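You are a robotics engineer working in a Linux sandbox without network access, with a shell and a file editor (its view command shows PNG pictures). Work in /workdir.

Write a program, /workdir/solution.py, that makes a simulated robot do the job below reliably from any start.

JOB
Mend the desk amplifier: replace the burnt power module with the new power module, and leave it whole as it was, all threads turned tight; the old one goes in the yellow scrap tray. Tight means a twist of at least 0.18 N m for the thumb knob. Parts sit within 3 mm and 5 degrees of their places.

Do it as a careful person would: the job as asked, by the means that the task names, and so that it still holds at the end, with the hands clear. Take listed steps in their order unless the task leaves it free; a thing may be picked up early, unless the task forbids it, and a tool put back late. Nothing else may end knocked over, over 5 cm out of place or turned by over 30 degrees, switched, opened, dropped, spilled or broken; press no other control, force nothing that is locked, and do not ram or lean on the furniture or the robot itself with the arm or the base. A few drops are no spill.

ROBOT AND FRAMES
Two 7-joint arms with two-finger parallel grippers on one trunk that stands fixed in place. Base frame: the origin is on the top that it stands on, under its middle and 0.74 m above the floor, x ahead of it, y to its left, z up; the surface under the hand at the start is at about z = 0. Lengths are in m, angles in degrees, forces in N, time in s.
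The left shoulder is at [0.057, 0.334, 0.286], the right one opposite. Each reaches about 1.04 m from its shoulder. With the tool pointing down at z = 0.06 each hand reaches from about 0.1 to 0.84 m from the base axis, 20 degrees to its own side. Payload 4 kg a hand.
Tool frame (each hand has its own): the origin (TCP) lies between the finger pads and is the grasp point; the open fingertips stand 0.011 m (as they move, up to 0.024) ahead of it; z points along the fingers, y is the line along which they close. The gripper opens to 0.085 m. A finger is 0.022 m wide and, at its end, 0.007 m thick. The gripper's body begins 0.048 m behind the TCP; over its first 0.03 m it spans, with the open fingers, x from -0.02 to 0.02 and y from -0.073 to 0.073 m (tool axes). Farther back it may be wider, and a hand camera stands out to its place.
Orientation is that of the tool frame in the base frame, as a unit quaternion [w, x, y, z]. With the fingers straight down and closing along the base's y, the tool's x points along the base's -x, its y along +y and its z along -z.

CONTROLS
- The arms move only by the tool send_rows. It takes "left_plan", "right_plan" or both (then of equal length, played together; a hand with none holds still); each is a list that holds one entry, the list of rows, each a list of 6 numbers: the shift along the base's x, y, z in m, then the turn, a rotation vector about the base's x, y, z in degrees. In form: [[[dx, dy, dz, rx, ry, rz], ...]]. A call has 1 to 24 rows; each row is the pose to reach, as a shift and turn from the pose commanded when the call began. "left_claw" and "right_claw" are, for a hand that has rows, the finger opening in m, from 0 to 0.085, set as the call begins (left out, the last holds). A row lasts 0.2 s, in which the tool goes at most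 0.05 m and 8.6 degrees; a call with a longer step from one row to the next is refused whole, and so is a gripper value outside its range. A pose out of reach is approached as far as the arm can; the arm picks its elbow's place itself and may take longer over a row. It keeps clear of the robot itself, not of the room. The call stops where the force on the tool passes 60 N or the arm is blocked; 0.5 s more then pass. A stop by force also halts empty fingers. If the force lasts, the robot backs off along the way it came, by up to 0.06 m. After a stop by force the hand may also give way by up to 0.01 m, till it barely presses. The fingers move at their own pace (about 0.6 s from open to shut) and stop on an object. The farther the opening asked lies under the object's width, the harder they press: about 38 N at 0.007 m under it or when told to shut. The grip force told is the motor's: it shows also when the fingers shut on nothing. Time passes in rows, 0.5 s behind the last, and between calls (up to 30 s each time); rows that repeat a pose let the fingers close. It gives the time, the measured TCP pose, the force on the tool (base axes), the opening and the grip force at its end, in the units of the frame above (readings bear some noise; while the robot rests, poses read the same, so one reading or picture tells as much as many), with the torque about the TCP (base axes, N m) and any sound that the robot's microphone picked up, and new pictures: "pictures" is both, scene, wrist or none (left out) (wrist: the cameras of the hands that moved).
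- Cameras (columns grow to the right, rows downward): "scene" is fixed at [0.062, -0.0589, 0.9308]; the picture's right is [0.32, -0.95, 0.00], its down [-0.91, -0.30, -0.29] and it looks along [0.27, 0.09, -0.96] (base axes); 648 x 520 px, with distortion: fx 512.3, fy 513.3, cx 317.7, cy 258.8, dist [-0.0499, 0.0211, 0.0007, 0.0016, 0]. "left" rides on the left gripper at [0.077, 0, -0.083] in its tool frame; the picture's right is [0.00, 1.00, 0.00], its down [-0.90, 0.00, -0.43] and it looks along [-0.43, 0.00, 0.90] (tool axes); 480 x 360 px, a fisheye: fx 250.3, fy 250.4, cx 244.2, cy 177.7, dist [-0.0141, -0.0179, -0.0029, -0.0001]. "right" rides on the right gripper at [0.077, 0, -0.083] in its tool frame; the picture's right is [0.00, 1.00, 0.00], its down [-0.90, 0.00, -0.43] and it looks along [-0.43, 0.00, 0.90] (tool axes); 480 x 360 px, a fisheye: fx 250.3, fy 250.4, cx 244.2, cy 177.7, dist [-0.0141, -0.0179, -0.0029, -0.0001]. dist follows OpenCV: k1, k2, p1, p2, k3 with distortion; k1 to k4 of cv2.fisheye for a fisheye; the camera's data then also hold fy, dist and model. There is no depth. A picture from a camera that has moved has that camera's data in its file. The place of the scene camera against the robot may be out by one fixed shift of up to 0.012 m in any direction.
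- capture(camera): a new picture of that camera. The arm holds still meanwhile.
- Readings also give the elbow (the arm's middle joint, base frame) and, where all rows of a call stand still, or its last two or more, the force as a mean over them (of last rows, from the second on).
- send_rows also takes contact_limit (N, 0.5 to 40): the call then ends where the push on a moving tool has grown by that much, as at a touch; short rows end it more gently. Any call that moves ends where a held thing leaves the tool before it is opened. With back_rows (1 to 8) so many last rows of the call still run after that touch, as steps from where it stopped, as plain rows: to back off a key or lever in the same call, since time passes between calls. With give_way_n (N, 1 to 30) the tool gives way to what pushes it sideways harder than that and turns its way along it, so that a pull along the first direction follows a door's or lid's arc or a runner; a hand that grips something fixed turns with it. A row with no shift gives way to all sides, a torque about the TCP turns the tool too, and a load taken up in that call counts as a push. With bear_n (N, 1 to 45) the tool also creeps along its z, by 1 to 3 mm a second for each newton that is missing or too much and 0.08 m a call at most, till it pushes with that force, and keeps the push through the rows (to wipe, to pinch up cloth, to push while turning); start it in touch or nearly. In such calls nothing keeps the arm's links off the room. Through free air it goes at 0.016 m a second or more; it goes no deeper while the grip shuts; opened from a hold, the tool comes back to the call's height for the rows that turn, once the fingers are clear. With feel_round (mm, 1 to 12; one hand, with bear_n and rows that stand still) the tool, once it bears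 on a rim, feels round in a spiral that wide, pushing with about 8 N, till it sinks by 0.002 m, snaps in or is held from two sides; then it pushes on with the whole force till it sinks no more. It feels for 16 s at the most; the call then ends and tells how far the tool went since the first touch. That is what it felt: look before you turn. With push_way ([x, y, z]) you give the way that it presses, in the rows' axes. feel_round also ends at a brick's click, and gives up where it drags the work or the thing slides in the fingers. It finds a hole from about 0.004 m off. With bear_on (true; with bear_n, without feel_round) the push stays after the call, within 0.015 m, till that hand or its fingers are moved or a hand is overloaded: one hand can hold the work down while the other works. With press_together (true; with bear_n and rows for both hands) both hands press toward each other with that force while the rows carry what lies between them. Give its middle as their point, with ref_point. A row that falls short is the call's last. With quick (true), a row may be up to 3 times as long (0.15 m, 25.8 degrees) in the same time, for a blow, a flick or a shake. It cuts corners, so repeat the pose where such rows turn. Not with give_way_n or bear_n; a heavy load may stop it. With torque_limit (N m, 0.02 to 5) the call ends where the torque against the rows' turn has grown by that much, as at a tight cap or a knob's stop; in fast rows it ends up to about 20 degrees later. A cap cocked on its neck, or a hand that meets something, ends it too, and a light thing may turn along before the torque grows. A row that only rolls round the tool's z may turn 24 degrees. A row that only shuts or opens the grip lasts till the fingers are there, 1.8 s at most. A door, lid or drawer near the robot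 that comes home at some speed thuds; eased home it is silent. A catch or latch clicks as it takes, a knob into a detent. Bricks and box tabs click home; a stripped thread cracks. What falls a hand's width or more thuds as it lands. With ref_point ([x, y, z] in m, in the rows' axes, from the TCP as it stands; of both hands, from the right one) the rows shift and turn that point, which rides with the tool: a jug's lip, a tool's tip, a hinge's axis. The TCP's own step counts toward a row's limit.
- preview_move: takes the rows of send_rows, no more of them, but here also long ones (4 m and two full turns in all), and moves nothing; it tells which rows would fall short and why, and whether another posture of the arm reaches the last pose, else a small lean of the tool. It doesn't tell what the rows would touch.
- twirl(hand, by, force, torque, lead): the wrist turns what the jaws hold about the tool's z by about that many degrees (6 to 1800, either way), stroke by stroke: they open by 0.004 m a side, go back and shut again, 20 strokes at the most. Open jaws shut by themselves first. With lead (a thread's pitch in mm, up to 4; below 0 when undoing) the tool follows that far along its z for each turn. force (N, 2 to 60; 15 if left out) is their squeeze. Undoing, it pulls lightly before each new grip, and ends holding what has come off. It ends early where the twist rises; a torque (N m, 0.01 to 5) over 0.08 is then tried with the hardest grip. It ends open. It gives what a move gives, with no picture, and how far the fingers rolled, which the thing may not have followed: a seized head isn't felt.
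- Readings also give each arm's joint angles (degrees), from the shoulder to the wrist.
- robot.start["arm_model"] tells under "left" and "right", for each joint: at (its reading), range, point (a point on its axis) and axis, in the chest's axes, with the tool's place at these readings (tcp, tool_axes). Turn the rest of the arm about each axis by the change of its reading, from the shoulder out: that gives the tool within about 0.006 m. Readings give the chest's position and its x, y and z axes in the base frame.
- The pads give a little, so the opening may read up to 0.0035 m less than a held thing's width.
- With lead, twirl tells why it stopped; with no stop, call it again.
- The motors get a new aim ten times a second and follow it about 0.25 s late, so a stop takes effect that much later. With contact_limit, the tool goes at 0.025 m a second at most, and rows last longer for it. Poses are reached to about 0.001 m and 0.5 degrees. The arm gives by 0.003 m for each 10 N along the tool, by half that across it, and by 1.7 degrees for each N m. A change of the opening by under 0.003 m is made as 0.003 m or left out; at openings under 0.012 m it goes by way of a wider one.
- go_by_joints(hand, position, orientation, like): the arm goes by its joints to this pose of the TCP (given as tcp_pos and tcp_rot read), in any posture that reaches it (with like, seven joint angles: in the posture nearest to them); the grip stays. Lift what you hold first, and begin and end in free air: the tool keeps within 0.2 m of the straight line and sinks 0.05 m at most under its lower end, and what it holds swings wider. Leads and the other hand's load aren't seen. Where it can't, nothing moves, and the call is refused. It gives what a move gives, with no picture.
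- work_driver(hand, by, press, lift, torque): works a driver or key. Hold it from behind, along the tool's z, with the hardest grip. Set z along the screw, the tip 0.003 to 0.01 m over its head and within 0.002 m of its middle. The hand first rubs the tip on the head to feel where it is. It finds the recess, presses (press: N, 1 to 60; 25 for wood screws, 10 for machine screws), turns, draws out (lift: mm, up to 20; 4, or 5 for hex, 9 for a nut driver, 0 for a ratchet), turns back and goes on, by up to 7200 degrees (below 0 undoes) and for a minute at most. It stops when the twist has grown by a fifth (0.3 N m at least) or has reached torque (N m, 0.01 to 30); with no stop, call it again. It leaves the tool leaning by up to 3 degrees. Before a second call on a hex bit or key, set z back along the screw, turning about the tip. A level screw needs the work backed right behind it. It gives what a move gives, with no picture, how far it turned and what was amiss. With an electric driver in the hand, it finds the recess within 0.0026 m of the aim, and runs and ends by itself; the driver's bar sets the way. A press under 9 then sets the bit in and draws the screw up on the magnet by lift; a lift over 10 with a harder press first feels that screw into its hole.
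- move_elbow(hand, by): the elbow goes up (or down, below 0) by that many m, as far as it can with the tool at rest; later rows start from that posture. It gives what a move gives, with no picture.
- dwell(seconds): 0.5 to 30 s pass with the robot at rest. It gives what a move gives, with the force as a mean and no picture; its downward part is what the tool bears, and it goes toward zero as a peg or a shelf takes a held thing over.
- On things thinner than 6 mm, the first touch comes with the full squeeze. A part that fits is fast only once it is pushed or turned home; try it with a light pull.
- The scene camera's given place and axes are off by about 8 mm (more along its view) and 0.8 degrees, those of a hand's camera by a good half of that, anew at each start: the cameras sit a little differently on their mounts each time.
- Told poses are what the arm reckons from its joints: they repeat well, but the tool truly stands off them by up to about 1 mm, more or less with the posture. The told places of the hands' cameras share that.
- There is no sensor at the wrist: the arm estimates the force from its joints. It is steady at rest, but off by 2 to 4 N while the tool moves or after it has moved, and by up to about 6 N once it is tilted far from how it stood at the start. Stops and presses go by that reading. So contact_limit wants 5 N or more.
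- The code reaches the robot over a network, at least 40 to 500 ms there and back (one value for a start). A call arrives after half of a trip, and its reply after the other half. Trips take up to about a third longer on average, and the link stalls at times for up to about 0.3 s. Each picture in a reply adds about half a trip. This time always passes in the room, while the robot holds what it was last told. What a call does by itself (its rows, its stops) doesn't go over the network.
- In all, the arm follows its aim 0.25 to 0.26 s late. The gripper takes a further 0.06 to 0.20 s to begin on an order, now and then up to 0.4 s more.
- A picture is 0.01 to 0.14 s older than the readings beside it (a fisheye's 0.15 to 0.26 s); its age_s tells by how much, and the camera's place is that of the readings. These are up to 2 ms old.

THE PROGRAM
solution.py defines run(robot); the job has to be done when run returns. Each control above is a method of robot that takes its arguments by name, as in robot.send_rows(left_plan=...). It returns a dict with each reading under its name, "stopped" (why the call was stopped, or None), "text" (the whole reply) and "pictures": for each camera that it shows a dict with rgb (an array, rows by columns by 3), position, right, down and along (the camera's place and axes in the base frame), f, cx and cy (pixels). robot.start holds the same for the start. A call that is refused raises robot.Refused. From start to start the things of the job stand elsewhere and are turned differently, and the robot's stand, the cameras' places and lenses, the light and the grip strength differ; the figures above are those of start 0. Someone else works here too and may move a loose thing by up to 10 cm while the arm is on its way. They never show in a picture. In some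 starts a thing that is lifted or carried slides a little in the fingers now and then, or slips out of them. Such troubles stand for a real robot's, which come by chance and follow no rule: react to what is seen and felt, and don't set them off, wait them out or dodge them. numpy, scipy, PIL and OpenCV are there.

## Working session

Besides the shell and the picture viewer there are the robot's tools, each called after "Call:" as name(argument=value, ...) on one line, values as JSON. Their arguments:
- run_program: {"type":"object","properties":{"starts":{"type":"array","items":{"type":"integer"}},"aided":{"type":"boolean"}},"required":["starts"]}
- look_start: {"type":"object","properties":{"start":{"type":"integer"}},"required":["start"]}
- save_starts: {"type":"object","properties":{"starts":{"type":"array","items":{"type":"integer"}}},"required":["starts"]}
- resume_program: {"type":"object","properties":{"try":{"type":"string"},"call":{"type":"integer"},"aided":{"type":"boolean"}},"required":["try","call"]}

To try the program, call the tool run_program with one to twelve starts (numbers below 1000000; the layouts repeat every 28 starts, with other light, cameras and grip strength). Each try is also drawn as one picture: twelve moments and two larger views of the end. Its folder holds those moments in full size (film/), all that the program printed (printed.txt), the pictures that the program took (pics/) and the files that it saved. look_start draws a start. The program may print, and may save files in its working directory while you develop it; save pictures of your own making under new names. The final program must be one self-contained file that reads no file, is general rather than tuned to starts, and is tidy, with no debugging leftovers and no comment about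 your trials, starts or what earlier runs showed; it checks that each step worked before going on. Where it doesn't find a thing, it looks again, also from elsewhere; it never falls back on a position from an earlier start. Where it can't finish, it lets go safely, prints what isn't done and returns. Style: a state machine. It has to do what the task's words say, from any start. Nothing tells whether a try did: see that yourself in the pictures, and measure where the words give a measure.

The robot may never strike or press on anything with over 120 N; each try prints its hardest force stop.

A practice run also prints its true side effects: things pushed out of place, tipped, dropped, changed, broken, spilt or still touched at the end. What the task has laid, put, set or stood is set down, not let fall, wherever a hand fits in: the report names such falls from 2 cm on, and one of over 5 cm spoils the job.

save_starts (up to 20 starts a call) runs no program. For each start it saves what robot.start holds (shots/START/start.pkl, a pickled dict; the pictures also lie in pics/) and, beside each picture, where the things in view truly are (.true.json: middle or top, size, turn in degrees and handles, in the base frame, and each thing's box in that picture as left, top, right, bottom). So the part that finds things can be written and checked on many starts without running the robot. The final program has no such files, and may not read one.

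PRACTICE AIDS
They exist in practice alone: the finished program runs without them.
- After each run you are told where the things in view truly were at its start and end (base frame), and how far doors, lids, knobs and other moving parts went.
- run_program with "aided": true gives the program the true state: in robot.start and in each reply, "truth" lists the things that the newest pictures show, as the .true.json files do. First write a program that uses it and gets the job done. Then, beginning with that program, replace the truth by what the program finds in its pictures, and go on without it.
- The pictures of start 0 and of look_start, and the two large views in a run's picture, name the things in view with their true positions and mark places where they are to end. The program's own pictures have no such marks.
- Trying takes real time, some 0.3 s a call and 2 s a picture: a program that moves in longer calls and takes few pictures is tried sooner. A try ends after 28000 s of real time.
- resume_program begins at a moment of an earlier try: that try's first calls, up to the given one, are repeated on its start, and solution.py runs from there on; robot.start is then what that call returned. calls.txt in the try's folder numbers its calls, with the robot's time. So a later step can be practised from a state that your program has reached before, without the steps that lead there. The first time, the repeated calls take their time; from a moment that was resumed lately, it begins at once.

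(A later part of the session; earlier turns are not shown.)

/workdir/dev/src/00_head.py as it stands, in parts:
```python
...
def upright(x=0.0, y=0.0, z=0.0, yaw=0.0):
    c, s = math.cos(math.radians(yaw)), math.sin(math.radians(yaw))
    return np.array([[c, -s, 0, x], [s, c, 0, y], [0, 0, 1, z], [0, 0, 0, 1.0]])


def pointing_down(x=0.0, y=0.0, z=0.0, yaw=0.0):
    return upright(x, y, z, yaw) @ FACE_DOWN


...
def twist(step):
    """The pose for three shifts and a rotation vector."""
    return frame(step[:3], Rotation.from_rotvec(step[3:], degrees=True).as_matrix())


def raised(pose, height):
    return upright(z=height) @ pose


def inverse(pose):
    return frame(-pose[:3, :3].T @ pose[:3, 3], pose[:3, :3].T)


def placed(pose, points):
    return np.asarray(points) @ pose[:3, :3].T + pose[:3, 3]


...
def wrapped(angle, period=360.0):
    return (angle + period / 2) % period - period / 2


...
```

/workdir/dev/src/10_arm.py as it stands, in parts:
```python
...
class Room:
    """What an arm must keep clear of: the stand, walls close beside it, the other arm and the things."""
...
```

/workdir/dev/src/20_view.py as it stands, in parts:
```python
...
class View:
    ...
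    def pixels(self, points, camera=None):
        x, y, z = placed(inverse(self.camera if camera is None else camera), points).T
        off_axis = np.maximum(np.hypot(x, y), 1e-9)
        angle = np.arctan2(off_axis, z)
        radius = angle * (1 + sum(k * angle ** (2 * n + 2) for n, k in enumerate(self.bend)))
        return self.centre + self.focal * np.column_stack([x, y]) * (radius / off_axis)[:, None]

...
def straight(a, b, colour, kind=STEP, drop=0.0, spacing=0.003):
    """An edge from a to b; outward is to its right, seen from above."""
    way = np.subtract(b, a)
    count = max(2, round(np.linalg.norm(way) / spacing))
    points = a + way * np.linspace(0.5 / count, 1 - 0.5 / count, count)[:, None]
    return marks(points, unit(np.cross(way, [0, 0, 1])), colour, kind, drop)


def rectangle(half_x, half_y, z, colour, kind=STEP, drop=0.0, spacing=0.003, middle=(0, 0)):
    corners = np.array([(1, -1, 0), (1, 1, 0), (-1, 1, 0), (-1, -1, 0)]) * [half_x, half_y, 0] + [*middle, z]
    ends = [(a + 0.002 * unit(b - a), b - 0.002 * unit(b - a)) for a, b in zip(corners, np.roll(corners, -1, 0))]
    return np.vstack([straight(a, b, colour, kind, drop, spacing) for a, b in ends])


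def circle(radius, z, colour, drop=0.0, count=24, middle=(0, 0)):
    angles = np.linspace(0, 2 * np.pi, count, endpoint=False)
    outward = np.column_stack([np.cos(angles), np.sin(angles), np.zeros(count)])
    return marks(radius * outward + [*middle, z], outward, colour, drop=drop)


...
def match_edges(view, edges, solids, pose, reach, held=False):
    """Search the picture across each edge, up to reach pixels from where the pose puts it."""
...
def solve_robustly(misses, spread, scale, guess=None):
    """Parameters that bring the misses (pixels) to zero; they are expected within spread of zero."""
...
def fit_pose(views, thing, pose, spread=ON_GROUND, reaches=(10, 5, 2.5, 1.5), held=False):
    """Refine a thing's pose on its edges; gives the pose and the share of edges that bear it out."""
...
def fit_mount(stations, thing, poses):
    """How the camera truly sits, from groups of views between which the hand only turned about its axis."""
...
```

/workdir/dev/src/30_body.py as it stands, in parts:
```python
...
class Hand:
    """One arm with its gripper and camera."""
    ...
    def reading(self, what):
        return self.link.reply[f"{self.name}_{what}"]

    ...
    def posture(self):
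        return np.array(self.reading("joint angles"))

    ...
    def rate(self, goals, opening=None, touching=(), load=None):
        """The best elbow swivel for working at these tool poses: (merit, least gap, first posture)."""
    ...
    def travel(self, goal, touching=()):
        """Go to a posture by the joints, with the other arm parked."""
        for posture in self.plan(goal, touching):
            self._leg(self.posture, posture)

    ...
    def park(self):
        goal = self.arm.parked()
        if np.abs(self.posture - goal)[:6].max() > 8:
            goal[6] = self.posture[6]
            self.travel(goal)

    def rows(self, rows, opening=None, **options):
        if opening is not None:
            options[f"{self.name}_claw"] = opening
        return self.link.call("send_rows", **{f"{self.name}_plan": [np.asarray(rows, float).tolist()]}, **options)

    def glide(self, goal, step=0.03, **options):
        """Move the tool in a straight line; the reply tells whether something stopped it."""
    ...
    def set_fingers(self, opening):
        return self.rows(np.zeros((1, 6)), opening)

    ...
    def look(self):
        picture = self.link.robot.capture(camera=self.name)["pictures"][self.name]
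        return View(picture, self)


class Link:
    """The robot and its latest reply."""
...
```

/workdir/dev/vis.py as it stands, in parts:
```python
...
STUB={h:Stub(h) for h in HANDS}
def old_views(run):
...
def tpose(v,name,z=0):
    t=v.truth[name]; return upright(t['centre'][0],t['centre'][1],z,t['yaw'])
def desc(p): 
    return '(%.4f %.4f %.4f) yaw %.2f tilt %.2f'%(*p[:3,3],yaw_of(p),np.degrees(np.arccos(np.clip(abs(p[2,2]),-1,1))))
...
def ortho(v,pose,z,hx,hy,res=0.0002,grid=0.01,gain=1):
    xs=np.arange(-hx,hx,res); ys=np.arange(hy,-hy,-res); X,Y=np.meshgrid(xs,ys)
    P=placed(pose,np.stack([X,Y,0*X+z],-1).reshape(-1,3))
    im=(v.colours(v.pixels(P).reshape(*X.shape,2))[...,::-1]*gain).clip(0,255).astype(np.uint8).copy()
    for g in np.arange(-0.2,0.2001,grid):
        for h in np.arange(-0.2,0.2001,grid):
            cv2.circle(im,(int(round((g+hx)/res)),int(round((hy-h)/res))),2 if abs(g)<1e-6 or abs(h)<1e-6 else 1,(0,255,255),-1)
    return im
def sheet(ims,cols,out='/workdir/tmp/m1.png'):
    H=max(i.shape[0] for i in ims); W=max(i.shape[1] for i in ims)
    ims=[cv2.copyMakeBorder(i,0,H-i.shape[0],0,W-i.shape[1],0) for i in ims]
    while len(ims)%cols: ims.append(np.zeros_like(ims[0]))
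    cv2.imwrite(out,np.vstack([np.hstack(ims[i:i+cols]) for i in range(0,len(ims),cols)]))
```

View /workdir/tmp/m1.png

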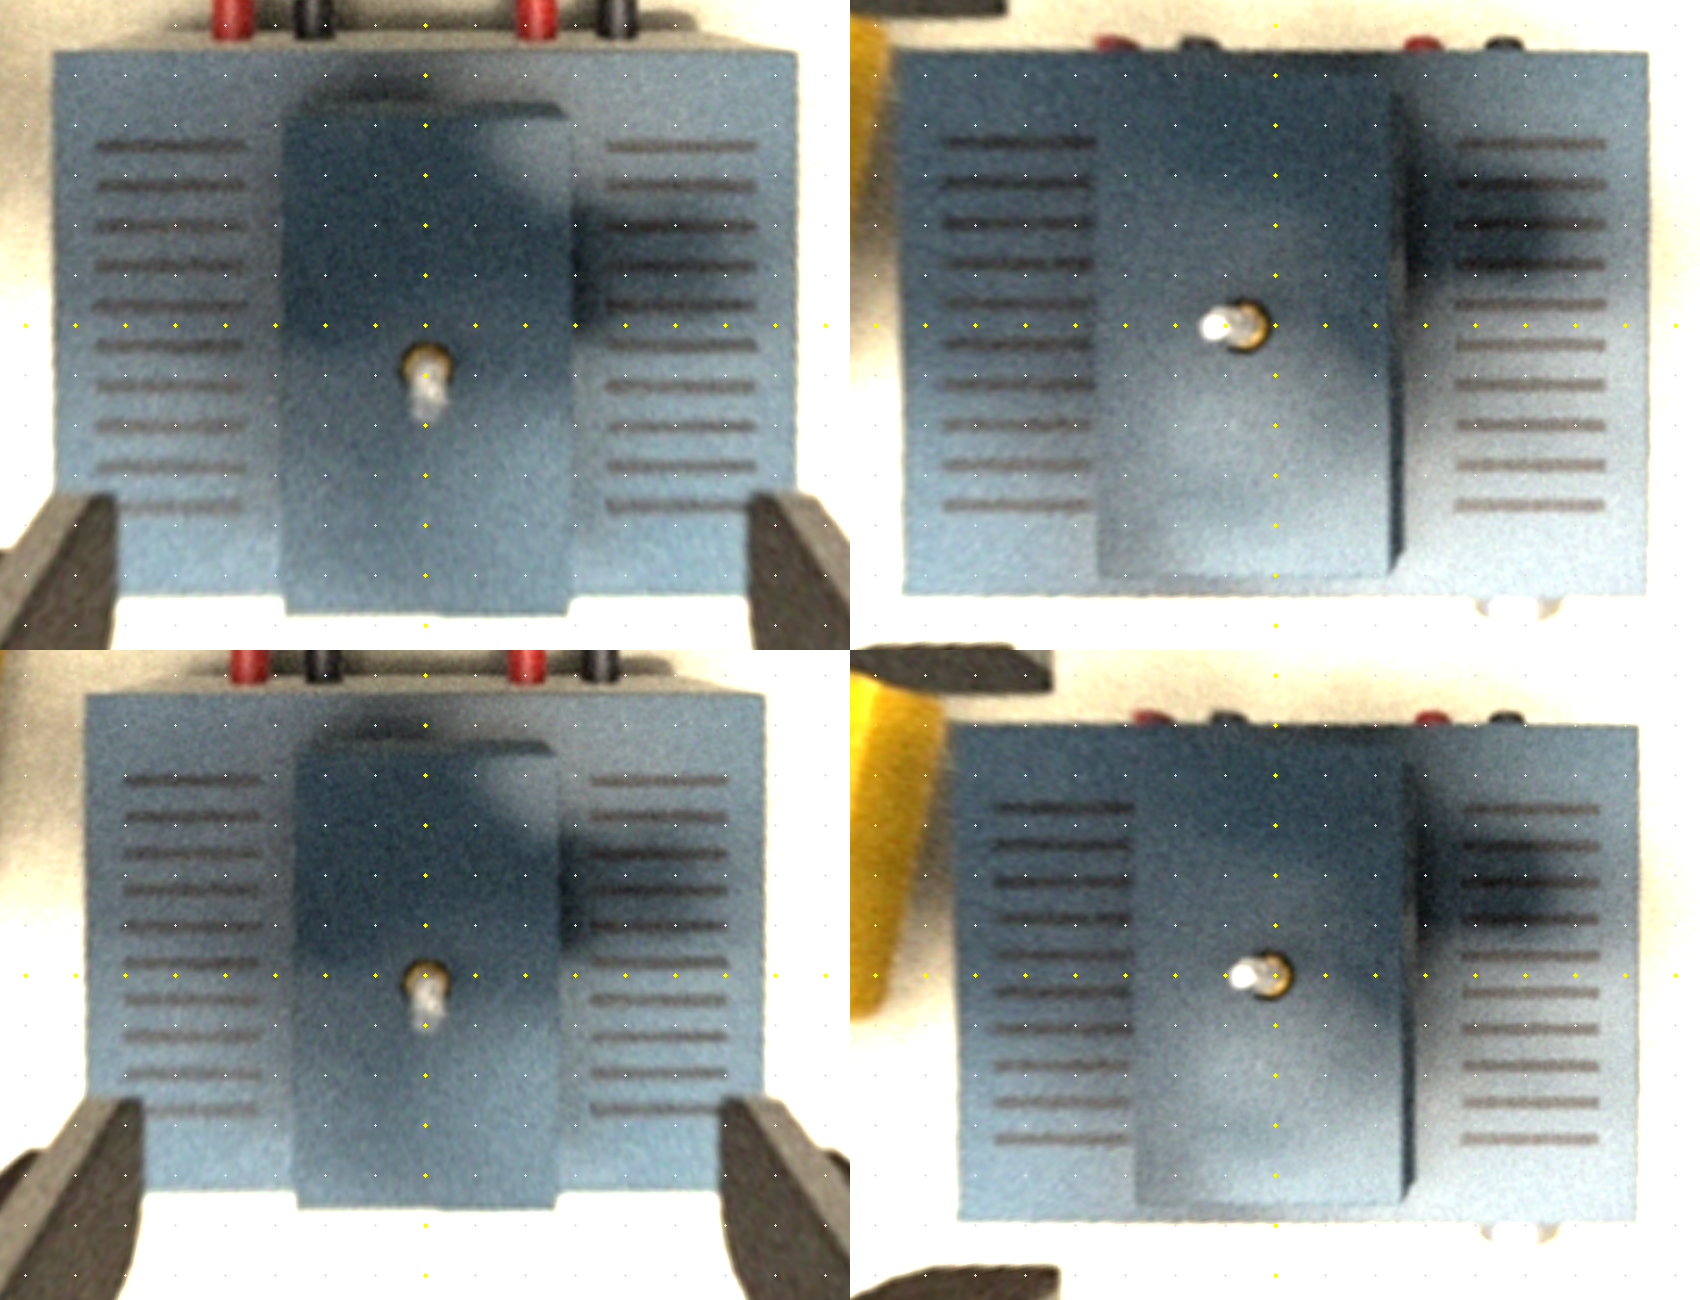

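```bash
cd /workdir; cat > dev/t1.py <<'E'
exec(open('/workdir/dev/vis.py').read())
class Th: pass
lid=Th(); lid.outline=rectangle(0.075,0.055,0.053,BRIGHT,drop=0.003); lid.solids=[((-0.027,-0.046,0.05),(0.027,0.046,0.069))]
lid.edges=np.vstack([lid.outline]+[straight((s*0.038,y,0.053),(s*0.064,y,0.053),DARK_BLUE,LINE,spacing=0.005) for s in(-1,1) for y in np.arange(-0.036,0.037,0.008)])
V=old_views('013_start0')[:5]
p=tpose(V[0],'amplifier lid'); p[0,3]=0.2435
m,s=fit_mount([V],lid,[p]); print(m[:3,3],Rotation.from_matrix(m[:3,:3]).as_rotvec(degrees=True),s)
STUB['left'].mount=m
case=Th(); case.outline=case.edges=rectangle(0.072,0.052,0.05,(1,0,0)); case.solids=[]
C=old_views('008_start0')[4:]
p=tpose(C[0],'amplifier case')
for v in C:
    q,s=fit_pose([v],case,p,(0.02,0.02,0.008,0.6,0.6,10),(8,4,2.5,1.5)); print(desc(q),s)
q,s=fit_pose(C,case,p); print(desc(q),s)
sheet([ortho(C[2],q,0.05,0.085,0.065,gain=1.3),ortho(C[4],q,0.05,0.085,0.065,gain=1.3),ortho(C[8],q,0.011,0.085,0.065,gain=1.8),ortho(C[7],q,0.011,0.085,0.065,gain=1.8)],2)
M=old_views('009_start0')
p=tpose(M[0],'new power module')
sheet([ortho(M[i],p,z,0.045,0.045,gain=1.5) for z in (0.007,0.022,0.035) for i in (1,3,5,7)],4,'/workdir/tmp/m2.png')
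E
python3 dev/t1.py
```

```text
[-0.001   0.0019  0.0068] [-0.5637 -0.375  -0.1807] 0.9263959390862944
(0.2483 0.0043 0.0001) yaw -77.94 tilt 0.43 1.0
(0.2482 0.0042 -0.0001) yaw -77.94 tilt 0.27 1.0
(0.2485 0.0041 0.0000) yaw -77.96 tilt 0.31 1.0
(0.2486 0.0038 0.0002) yaw -77.94 tilt 0.41 1.0
(0.2487 0.0042 0.0003) yaw -77.81 tilt 0.53 0.9805194805194806
(0.2484 0.0046 -0.0002) yaw -77.93 tilt 0.27 1.0
(0.2484 0.0040 0.0002) yaw -77.90 tilt 0.21 1.0
(0.2485 0.0043 0.0000) yaw -77.93 tilt 0.24 1.0
(0.2485 0.0043 -0.0000) yaw -77.98 tilt 0.37 1.0
(0.2482 0.0044 -0.0003) yaw -77.84 tilt 0.27 1.0
(0.2483 0.0043 0.0000) yaw -77.91 tilt 0.00 0.9845271441572887
```

View /workdir/tmp/m1.png

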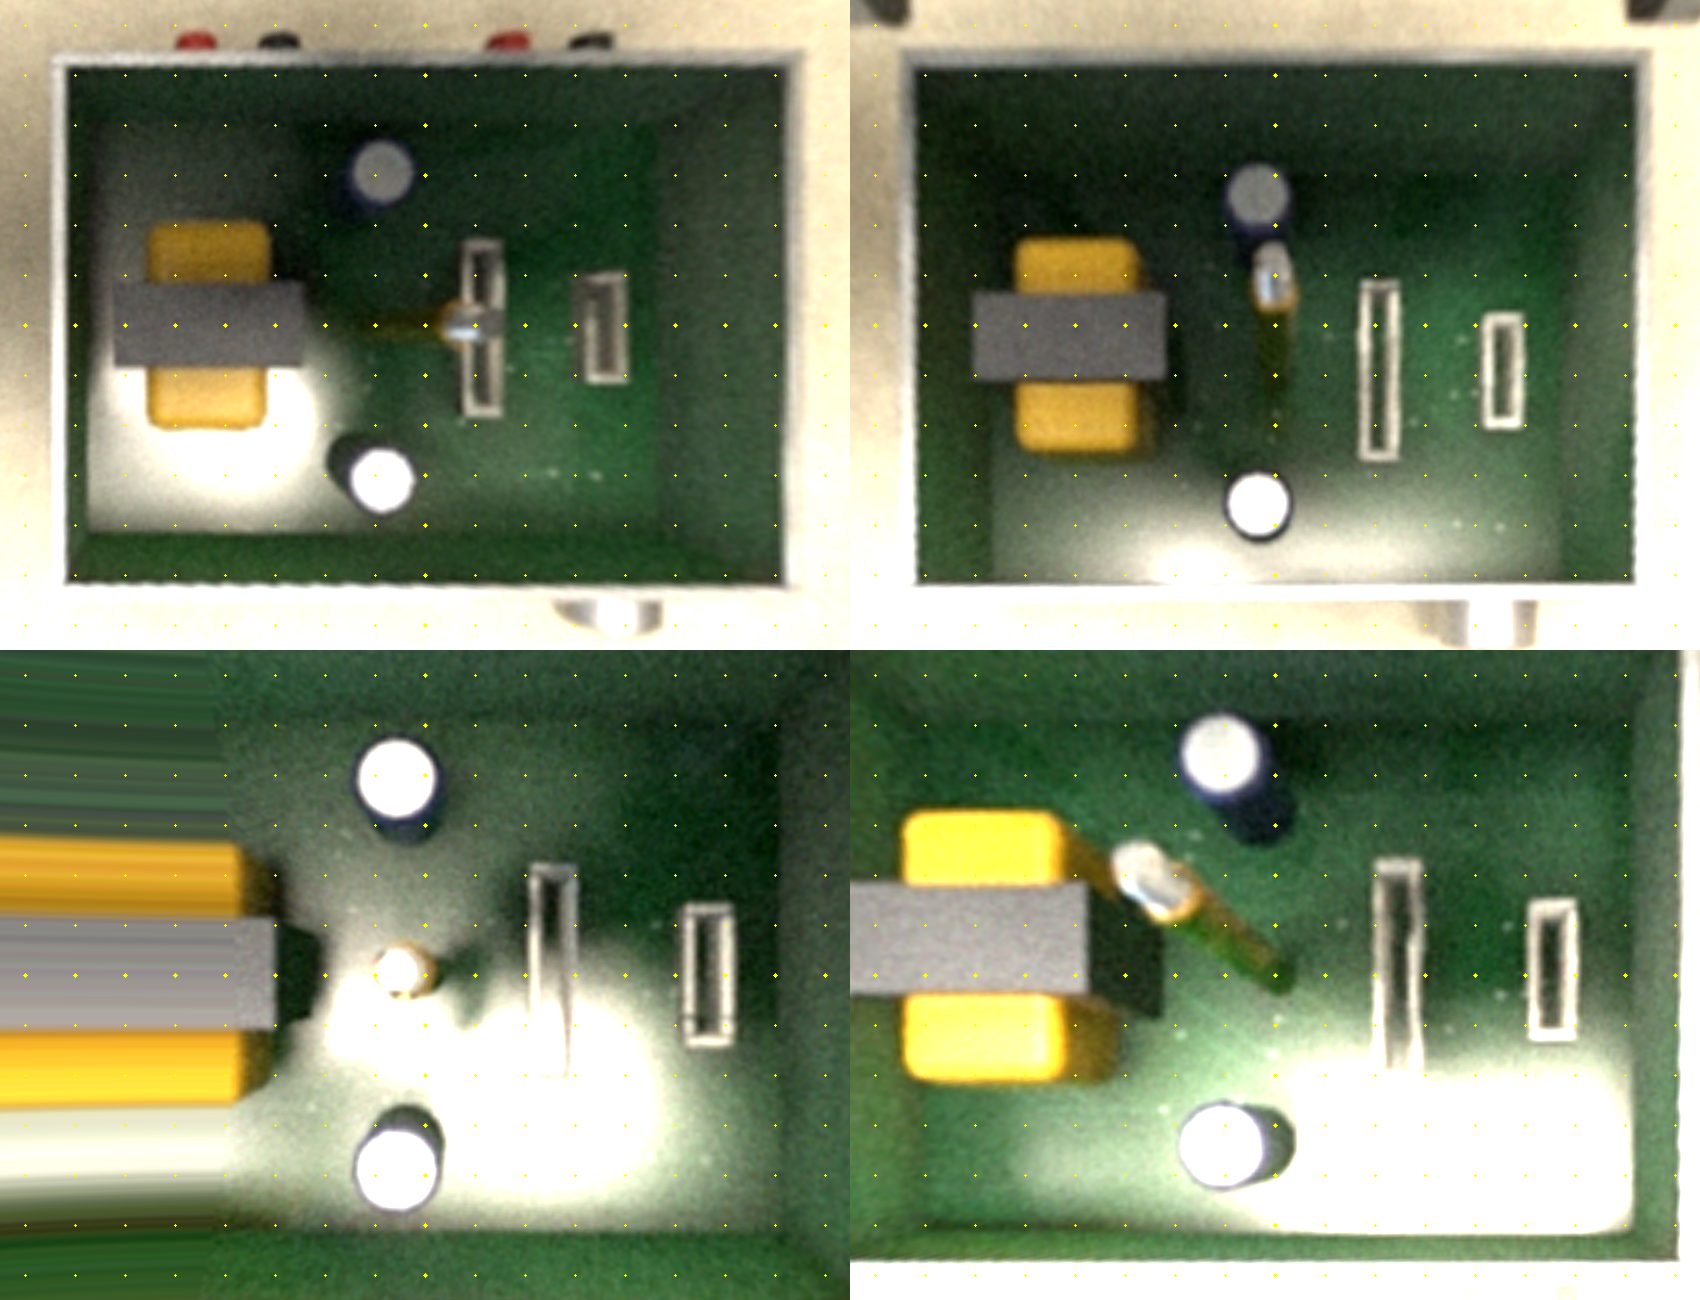

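View /workdir/tmp/m2.png

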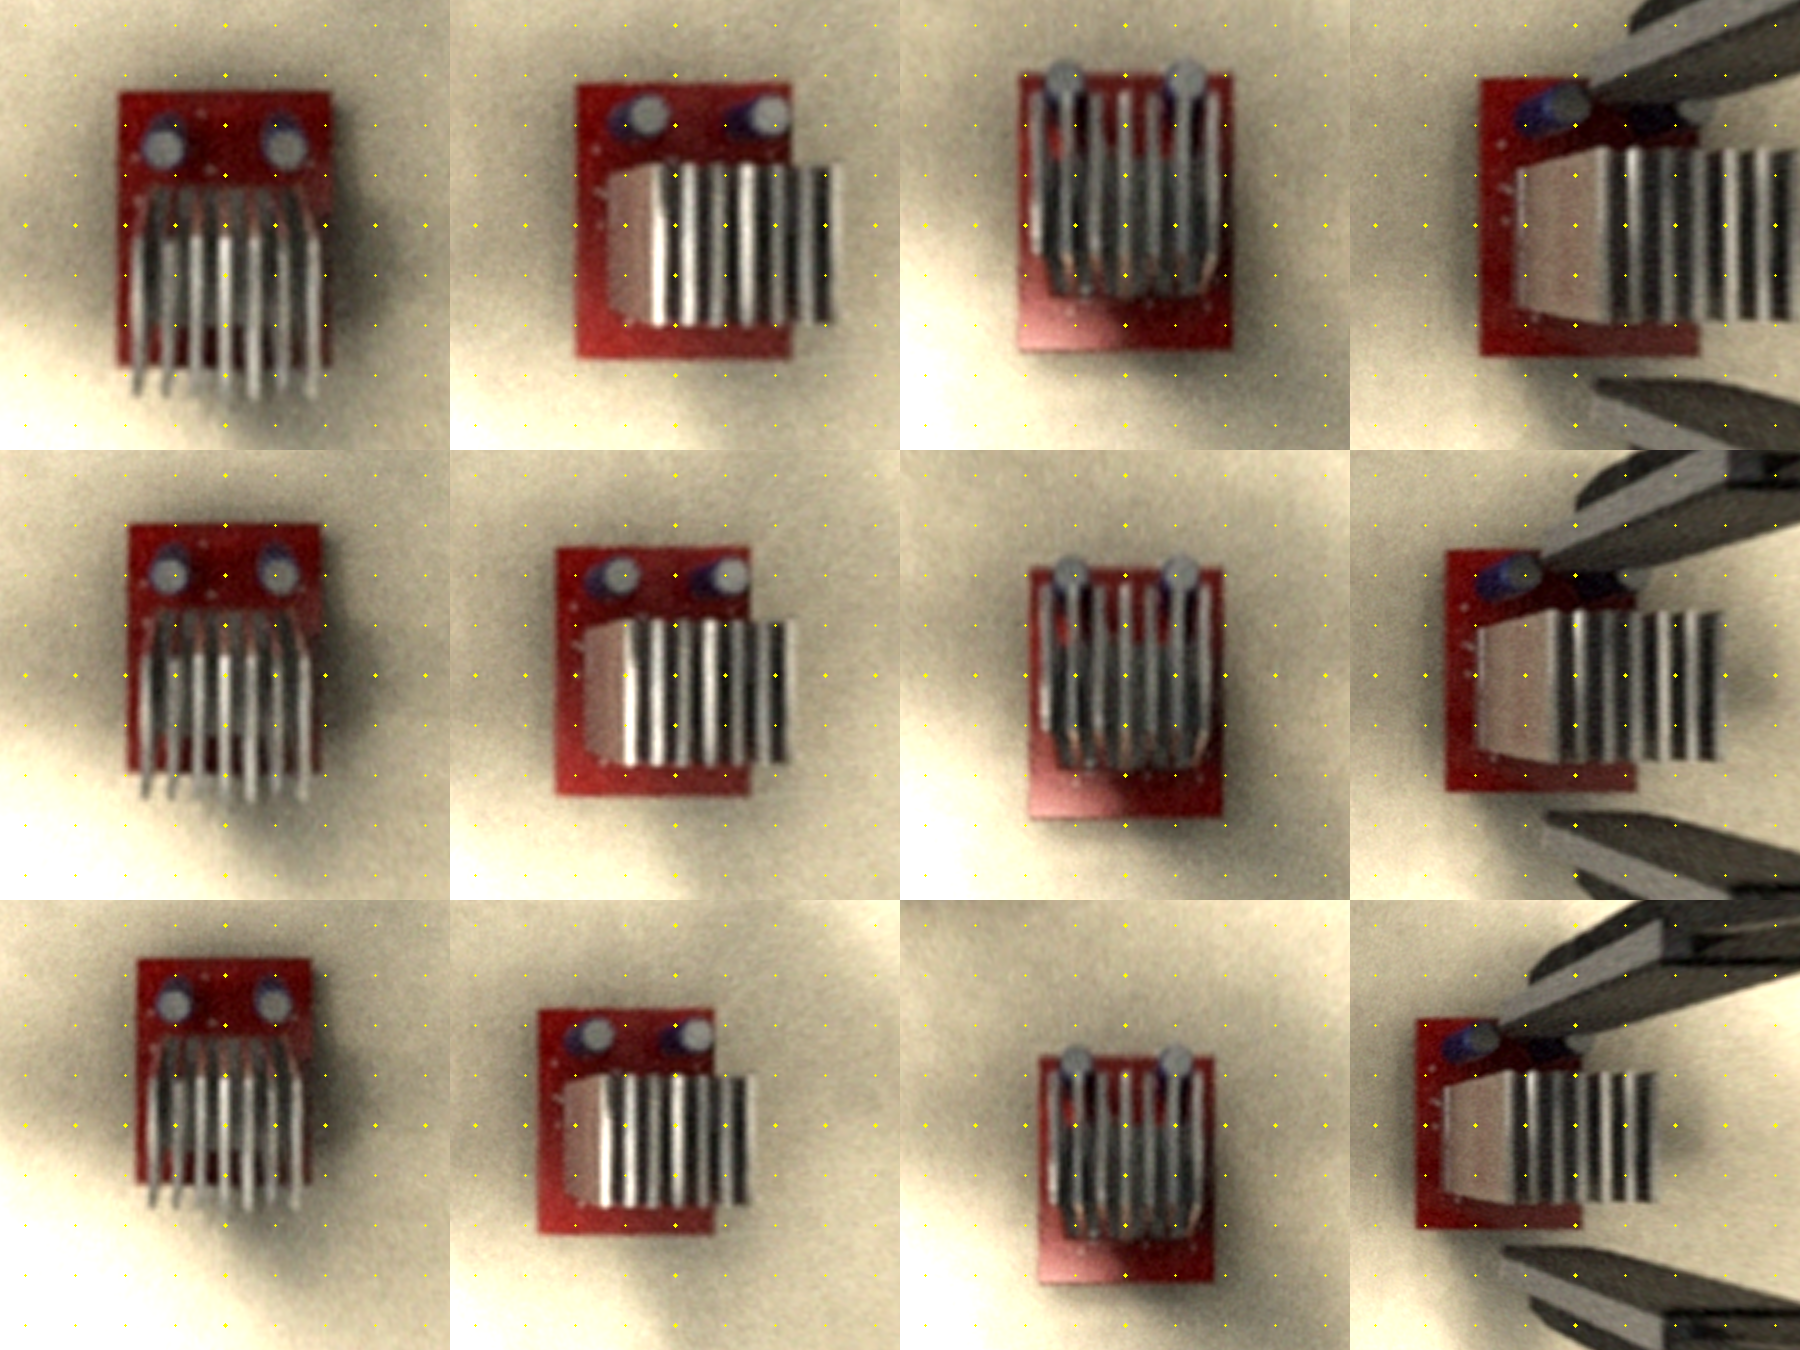

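```bash
cd /workdir; cat >> dev/vis.py <<'E'
class Th: pass
def refine_geometry(views,poses,groups,solids,view_spread=(3e-4,3e-4,3e-4,0.1,0.1,0.1),reach=2,held=False,common=(0.002,0.002,1e-6,1e-3,1e-3,1)):
    """groups: name->edges. Solves per group: outward offset, dz, dx, dy"""
    names=list(groups); rows=[]
    for i,(v,p) in enumerate(zip(views,poses)):
        for g,n in enumerate(names):
            e=groups[n]; m=match_edges(v,e,solids,p,reach,held)
            if len(m.points):
                idx=np.linalg.norm(m.points[:,None,:2]-e[None,:,:2],axis=2).argmin(1)
                rows.append((i,g,m,e[idx,3:6]))
    G=len(names)
    spread=[0.002,0.002,0.001,0.001]*G+list(view_spread)*len(views)
    def misses(x):
        gp=x[:4*G].reshape(G,4); vp=x[4*G:].reshape(-1,6); out=[]
        P=[p@twist(s) for p,s in zip(poses,vp)]
        for i,g,m,D in rows:
            pts=m.points+gp[g,0]*D+[gp[g,2],gp[g,3],gp[g,1]]
            out.append(np.sum((m.view.pixels(placed(P[i],pts))-m.spots)*m.normals,1))
        return np.concatenate(out)*4
    x=solve_robustly(misses,spread,3); r=misses(x)/4; gi=np.concatenate([[g]*len(m.points) for i,g,m,D in rows])
    for g,n in enumerate(names):
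        print('%-10s out %+.2f dz %+.2f dx %+.2f dy %+.2f  n=%d  mad %.2f px'%(n,*(x[4*g:4*g+4]*1e3),(gi==g).sum(),1.48*np.median(np.abs(r[gi==g])) if (gi==g).any() else 0))
E
cat > dev/t1.py <<'E'
exec(open('/workdir/dev/vis.py').read())
lid=Th(); lid.outline=rectangle(0.075,0.055,0.053,BRIGHT,drop=0.003); lid.solids=[((-0.027,-0.046,0.05),(0.027,0.046,0.069))]
vents=np.vstack([straight((s*0.038,y,0.053),(s*0.064,y,0.053),DARK_BLUE,LINE,spacing=0.005) for s in(-1,1) for y in np.arange(-0.036,0.037,0.008)])
lid.edges=np.vstack([lid.outline,vents])
V=old_views('013_start0')[:5]
p=tpose(V[0],'amplifier lid'); p[0,3]=0.2435
m,s=fit_mount([V],lid,[p]); STUB['left'].mount=m
q,s=fit_pose(V,lid,p)
o=lid.outline
refine_geometry(V,[q]*5,{'xside':o[np.abs(o[:,3])>.5],'yside':o[np.abs(o[:,4])>.5],'vent+':vents[vents[:,1]>0],'vent-':vents[vents[:,1]<0]},lid.solids)
print('lid on table / in hand')
for v in [old_views('008_start0')[3]]+old_views('011_start0')[1:]:
    t=v.truth['amplifier lid']; p=tpose(v,'amplifier lid',t['centre'][2]-0.055)
    q,s=fit_pose([v],lid,p,(0.01,0.01,0.005,0.6,0.6,10),(8,4,2.5,1.5)); print(t['centre'],desc(q),'%.2f'%s,'| in tool',desc(inverse(v.tool)@q))
case=Th(); case.outline=case.edges=rectangle(0.072,0.052,0.05,(1,0,0)); case.solids=[]
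C=old_views('008_start0')[4:]
q,s=fit_pose(C,case,tpose(C[0],'amplifier case'))
o=case.outline; W=(0.6,0.1,0.3)
refine_geometry(C,[q]*10,{'xside':o[np.abs(o[:,3])>.5],'yside':o[np.abs(o[:,4])>.5],
 'long':rectangle(0.0035,0.0205,0.012,W,LINE,middle=(0.0245,0)),'short':rectangle(0.0035,0.013,0.012,W,LINE,middle=(0.0555,0)),
 'cap+':circle(0.007,0.03,(-.5,-.5,0),middle=(-0.003,0.034)),'cap-':circle(0.007,0.03,(-.5,-.5,0),middle=(-0.003,-0.034))},[],reach=3)
M=old_views('009_start0')
mod=Th(); mod.solids=[((-0.0155,-0.0175,0.008),(0.0155,0.0095,0.0345))]+[((s*0.011-0.004,0.0155,0.008),(s*0.011+0.004,0.0235,0.0205)) for s in (-1,1)]
mod.outline=rectangle(0.021,0.027,0.009,NOT_RED,drop=0.002,spacing=0.002)
fins=[straight((x,-0.015,0.035),(x,0.007,0.035),(0.33,0.33,0.33),LINE) for x in np.linspace(-0.0142,0.0142,7)]
mod.edges=np.vstack([mod.outline]+fins[1:-1])
q,s=fit_pose(M[:8],mod,tpose(M[0],'new power module'),reaches=(4,2.5,1.5)); print(desc(q),s)
o=mod.outline; og=rectangle(0.021,0.027,0.009,(0,1,0),drop=0.002,spacing=0.002)
refine_geometry(M[:8],[q]*8,{'xside':o[np.abs(o[:,3])>.5],'yside':o[np.abs(o[:,4])>.5],'xsideG':og[np.abs(o[:,3])>.5],'ysideG':og[np.abs(o[:,4])>.5],**{'fin%d'%i:f for i,f in enumerate(fins)},
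  'cap+':circle(0.0035,0.021,(0,-.7,-.3),count=12,middle=(0.011,0.0195)),'cap-':circle(0.0035,0.021,(0,-.7,-.3),count=12,middle=(-0.011,0.0195))},mod.solids)
for v in M+old_views('011_start0')[:1]:
    t=v.truth['new power module']; p=tpose(v,'new power module',t['centre'][2]-0.0175); p[0,3]+=0.001
    q,s=fit_pose([v],mod,p,(0.01,0.01,0.005,0.6,0.6,10),(4,2.5,1.5)); print(t['centre'],desc(q),'%.2f'%s,'| in tool',desc(inverse(v.tool)@q))
E
python3 dev/t1.py
```

```text
xside      out +0.01 dz -0.18 dx +0.01 dy +0.01  n=315  mad 0.10 px
yside      out -0.09 dz +0.05 dx -0.01 dy +0.00  n=322  mad 0.18 px
vent+      out +0.03 dz +0.61 dx +0.01 dy +0.06  n=250  mad 0.30 px
vent-      out +0.02 dz +0.65 dx -0.01 dy +0.06  n=244  mad 0.23 px
lid on table / in hand
[0.37, 0.32, 0.013] (0.3703 0.3203 -0.0416) yaw -167.80 tilt 0.10 0.91 | in tool (0.0000 0.0003 0.1618) yaw 89.57 tilt 0.10
[0.37, 0.32, 0.013] (0.3711 0.3208 -0.0420) yaw -167.71 tilt 0.18 0.96 | in tool (0.0001 -0.0018 0.1416) yaw -90.52 tilt 0.15
[0.37, 0.32, 0.013] (0.3707 0.3204 -0.0414) yaw -167.26 tilt 0.09 0.85 | in tool (-0.0000 -0.0010 0.0778) yaw -90.40 tilt 0.14
[0.37, 0.32, 0.013] (0.3704 0.3206 -0.0418) yaw -167.62 tilt 0.28 0.89 | in tool (-0.0006 -0.0010 0.0785) yaw -90.04 tilt 0.52
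[0.37, 0.319, 0.272] (0.3707 0.3203 0.2170) yaw -168.11 tilt 0.61 0.93 | in tool (-0.0005 -0.0008 0.0827) yaw -90.20 tilt 0.54
[0.247, 0.004, 0.172] (0.2473 0.0046 0.1171) yaw -78.20 tilt 0.49 0.77 | in tool (0.0004 -0.0004 0.0829) yaw -90.10 tilt 0.66
[0.247, 0.004, 0.097] (0.2501 0.0049 0.0422) yaw -77.93 tilt 0.27 0.53 | in tool (0.0034 -0.0007 0.0828) yaw -89.78 tilt 0.36
[0.247, 0.004, 0.092] (0.2486 0.0049 0.0376) yaw -74.06 tilt 0.44 0.56 | in tool (0.0019 -0.0001 0.0825) yaw -91.01 tilt 0.34
xside      out +0.18 dz -0.45 dx +0.06 dy +0.03  n=610  mad 0.12 px
yside      out +0.26 dz -0.70 dx -0.00 dy +0.08  n=898  mad 0.12 px
long       out +0.12 dz +3.99 dx +0.58 dy +0.07  n=272  mad 0.27 px
short      out +0.09 dz +3.91 dx -0.38 dy +0.23  n=180  mad 0.26 px
cap+       out -0.68 dz +3.20 dx -1.00 dy +0.16  n=213  mad 0.28 px
cap-       out -0.60 dz +2.89 dx -0.96 dy -0.08  n=227  mad 0.33 px
(0.2106 -0.1733 0.0013) yaw -37.99 tilt 0.00 0.7151233640360226
xside      out -0.28 dz +1.78 dx +0.07 dy +0.01  n=272  mad 0.28 px
yside      out -0.32 dz +1.49 dx +0.00 dy +0.03  n=222  mad 0.23 px
xsideG     out -0.22 dz +1.77 dx +0.06 dy -0.01  n=274  mad 0.21 px
ysideG     out -0.19 dz +1.32 dx -0.01 dy +0.03  n=222  mad 0.18 px
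fin0       out -0.08 dz -0.12 dx -0.02 dy -0.00  n=54  mad 0.21 px
fin1       out -0.04 dz -0.11 dx -0.01 dy -0.01  n=55  mad 0.15 px
fin2       out -0.05 dz +0.02 dx -0.01 dy +0.00  n=55  mad 0.14 px
fin3       out -0.06 dz +0.17 dx -0.02 dy +0.02  n=56  mad 0.15 px
fin4       out -0.01 dz +0.14 dx -0.00 dy +0.00  n=56  mad 0.13 px
fin5       out +0.01 dz +0.07 dx +0.00 dy -0.00  n=56  mad 0.17 px
fin6       out -0.01 dz +0.18 dx -0.00 dy +0.01  n=56  mad 0.21 px
cap+       out -0.17 dz +0.22 dx -0.02 dy -0.34  n=75  mad 0.29 px
cap-       out -0.21 dz +0.26 dx +0.03 dy -0.36  n=79  mad 0.21 px
[0.21, -0.174, 0.018] (0.2100 -0.1733 0.0007) yaw -37.87 tilt 0.35 0.97 | in tool (0.0100 -0.0013 0.0851) yaw -135.02 tilt 0.51
[0.21, -0.174, 0.018] (0.2099 -0.1739 0.0014) yaw -38.29 tilt 0.18 0.94 | in tool (0.0107 0.0005 0.0839) yaw -89.92 tilt 0.54
[0.21, -0.174, 0.018] (0.2106 -0.1745 0.0003) yaw -38.09 tilt 0.66 0.99 | in tool (0.0096 0.0006 0.0847) yaw -45.10 tilt 0.54
[0.21, -0.174, 0.018] (0.2112 -0.1740 0.0004) yaw -38.20 tilt 0.77 0.99 | in tool (0.0094 0.0002 0.0841) yaw 0.28 tilt 0.77
[0.21, -0.174, 0.018] (0.2120 -0.1732 0.0002) yaw -38.28 tilt 0.76 0.98 | in tool (0.0073 0.0001 0.0849) yaw 45.39 tilt 0.84
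[0.21, -0.174, 0.018] (0.2110 -0.1728 0.0013) yaw -37.96 tilt 0.07 0.96 | in tool (0.0086 -0.0001 0.0835) yaw 89.91 tilt 0.15
[0.21, -0.174, 0.018] (0.2116 -0.1742 -0.0001) yaw -38.53 tilt 0.69 0.90 | in tool (-0.0025 0.0004 0.0859) yaw 0.47 tilt 0.93
[0.21, -0.174, 0.018] (0.2124 -0.1746 -0.0009) yaw -38.05 tilt 0.32 0.84 | in tool (-0.0020 0.0054 0.0463) yaw -0.02 tilt 0.38
[0.21, -0.174, 0.018] (0.2129 -0.1741 -0.0008) yaw -38.25 tilt 0.38 0.82 | in tool (-0.0021 0.0061 0.0464) yaw 0.18 tilt 0.49
[0.21, -0.174, 0.113] (0.2118 -0.1736 0.0951) yaw -38.47 tilt 0.42 0.79 | in tool (-0.0009 0.0049 0.0456) yaw 0.41 tilt 0.06
[0.255, -0.036, 0.112] (0.2573 -0.0359 0.0942) yaw -77.79 tilt 0.43 0.85 | in tool (-0.0004 0.0061 0.0454) yaw -0.52 tilt 0.34
[0.256, -0.035, 0.047] (0.2565 -0.0348 0.0328) yaw -77.64 tilt 0.05 0.51 | in tool (0.0007 0.0051 0.0421) yaw -0.02 tilt 0.05
[0.256, -0.035, 0.025] (0.2566 -0.0346 0.0097) yaw -78.20 tilt 0.85 0.94 | in tool (-0.0004 0.0065 0.1003) yaw 0.22 tilt 1.27
```

```bash
cd /workdir; df -h . | tail -1; cat > dev/recorder.py <<'E'

# ---- dev-only recorder
import pickle as _pickle, time as _time, traceback as _tb
class _Rec:
    def __init__(s, robot):
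        s._r = robot; s.Refused = robot.Refused; s.start = robot.start; s.log = []; s.tag = ''; s.truth = {}; s.t0 = _time.time()
        if 'arm_model' not in s.start:
            s.start = dict(s.start); s.start['arm_model'] = _pickle.load(open('/workdir/shots/0/start.pkl', 'rb'))['arm_model']
        s._note('start', {}, s.start)
    def _note(s, name, kw, rep):
        d = {k: v for k, v in rep.items() if k != 'pictures'}
        d['pictures'] = {c: {**{k: v for k, v in p.items() if k != 'rgb'}, 'png': cv2.imencode('.png', np.ascontiguousarray(p['rgb']))[1]} for c, p in (rep.get('pictures') or {}).items()}
        for t in rep.get('truth') or []: s.truth[t['name']] = t
        if 'clock' in rep: s.clock = rep['clock']
        s.log.append(dict(call=name, kw=kw, rep=d, tag=s.tag, real=_time.time() - s.t0))
        txt = rep.get('text', '')
        if rep.get('stopped') or 'leant' in txt or rep.get('heard'):
            print('   [%d %.0fs %s]' % (len(s.log) - 1, s.clock, name), ' | '.join(x for x in txt.split('\n') if not x.startswith(('clock', 'left_', 'right_', 'chest', 'picture', 'truth')))[:300])
    def __getattr__(s, name):
        f = getattr(s._r, name)
        def call(**kw):
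            try: rep = f(**kw)
            except s.Refused as e:
                print('   REFUSED', name, e); s.log.append(dict(call=name, kw=kw, rep={'refused': str(e), 'pictures': {}}, tag=s.tag, real=_time.time() - s.t0)); raise
            s._note(name, kw, rep); return rep
        return call
    def save(s):
        _pickle.dump(s.log, open('log.pkl', 'wb')); print('calls', len(s.log), 'clock', s.clock, 'real %.0f' % (_time.time() - s.t0))
_run = run
def run(robot):
    global REC
    REC = _Rec(robot)
    try: _run(REC)
    except Exception: _tb.print_exc(); print(_tb.format_exc())
    finally: REC.save()
E
cat > dev/e2.py <<'E'
def run(robot):
    link=Link(robot); room=Room(); H={h:Hand(link,room,h) for h in HANDS}
    H['left'].other=H['right']; H['right'].other=H['left']
    for h in HANDS: H[h].park()
    hand=H['left']
    def turn_to(goal,q7):
        q=goal.copy(); q[6]=q7; hand.travel(q)
    m,l,q=hand.rate([pointing_down(0.19,0,0.34,0)]); print('survey',m,l,q.round())
    robot.tag='survey'
    base=wrapped(q[6],90)
    sign=np.sign(hand.posture[6])
    for k in (135,45,-45,-135):
        turn_to(q,np.clip(base+sign*k-np.sign(base*sign)*0,-170,170)); hand.look()
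    class G:
        def read(s,a,p): return np.where((p[...,0]>0.33),0.33-p[...,0],0.1)
    global GROUND; GROUND=G(); room.open_ground=1
    T=lambda n: upright(*robot.truth[n]['centre'][:2],0,robot.truth[n]['yaw'])
    room.boxes['amp']=(T('amplifier lid'),(0.152,0.135,0.082))
    p=T('amplifier lid')
    robot.tag='calib'
    m,l,q=hand.rate([pointing_down(p[0,3],p[1,3],0.14,0)]); print('calib',m,l,q.round())
    for k in (-90,0,90):
        turn_to(q,sign*k); hand.look()
    robot.tag='module'
    p=T('new power module'); best=[]
    for h in HANDS:
        for k in (0,180,90,270):
            g=p@pointing_down(0,-0.004,0.046,k)
            best.append((*H[h].rate([raised(g,0.07),g],0.046),h,k,g))
            print(h,k,'%.3f %.3f'%best[-1][:2])
    m,l,q,h,k,g=max(best,key=lambda b:b[0]-0.05*(b[4]%180>0)); print('module',h,k,m,l,q.round())
    hand=H[h]; hand.other.park(); hand.set_fingers(0.046); hand.travel(q); hand.look()
    hand.glide(raised(g,0.035)); hand.look(); print('posture',hand.posture,hand.reading('elbow'))
    r=robot.preview_move(**{h+'_plan':[[[0,0,-0.035,0,0,0]]]}); print(r['text'][-300:])
E
cat dev/src/{00,10,20,30}*.py dev/e2.py dev/recorder.py > solution.py
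```

```text
/dev/vda        252G  1.7G   80G   2% /
```

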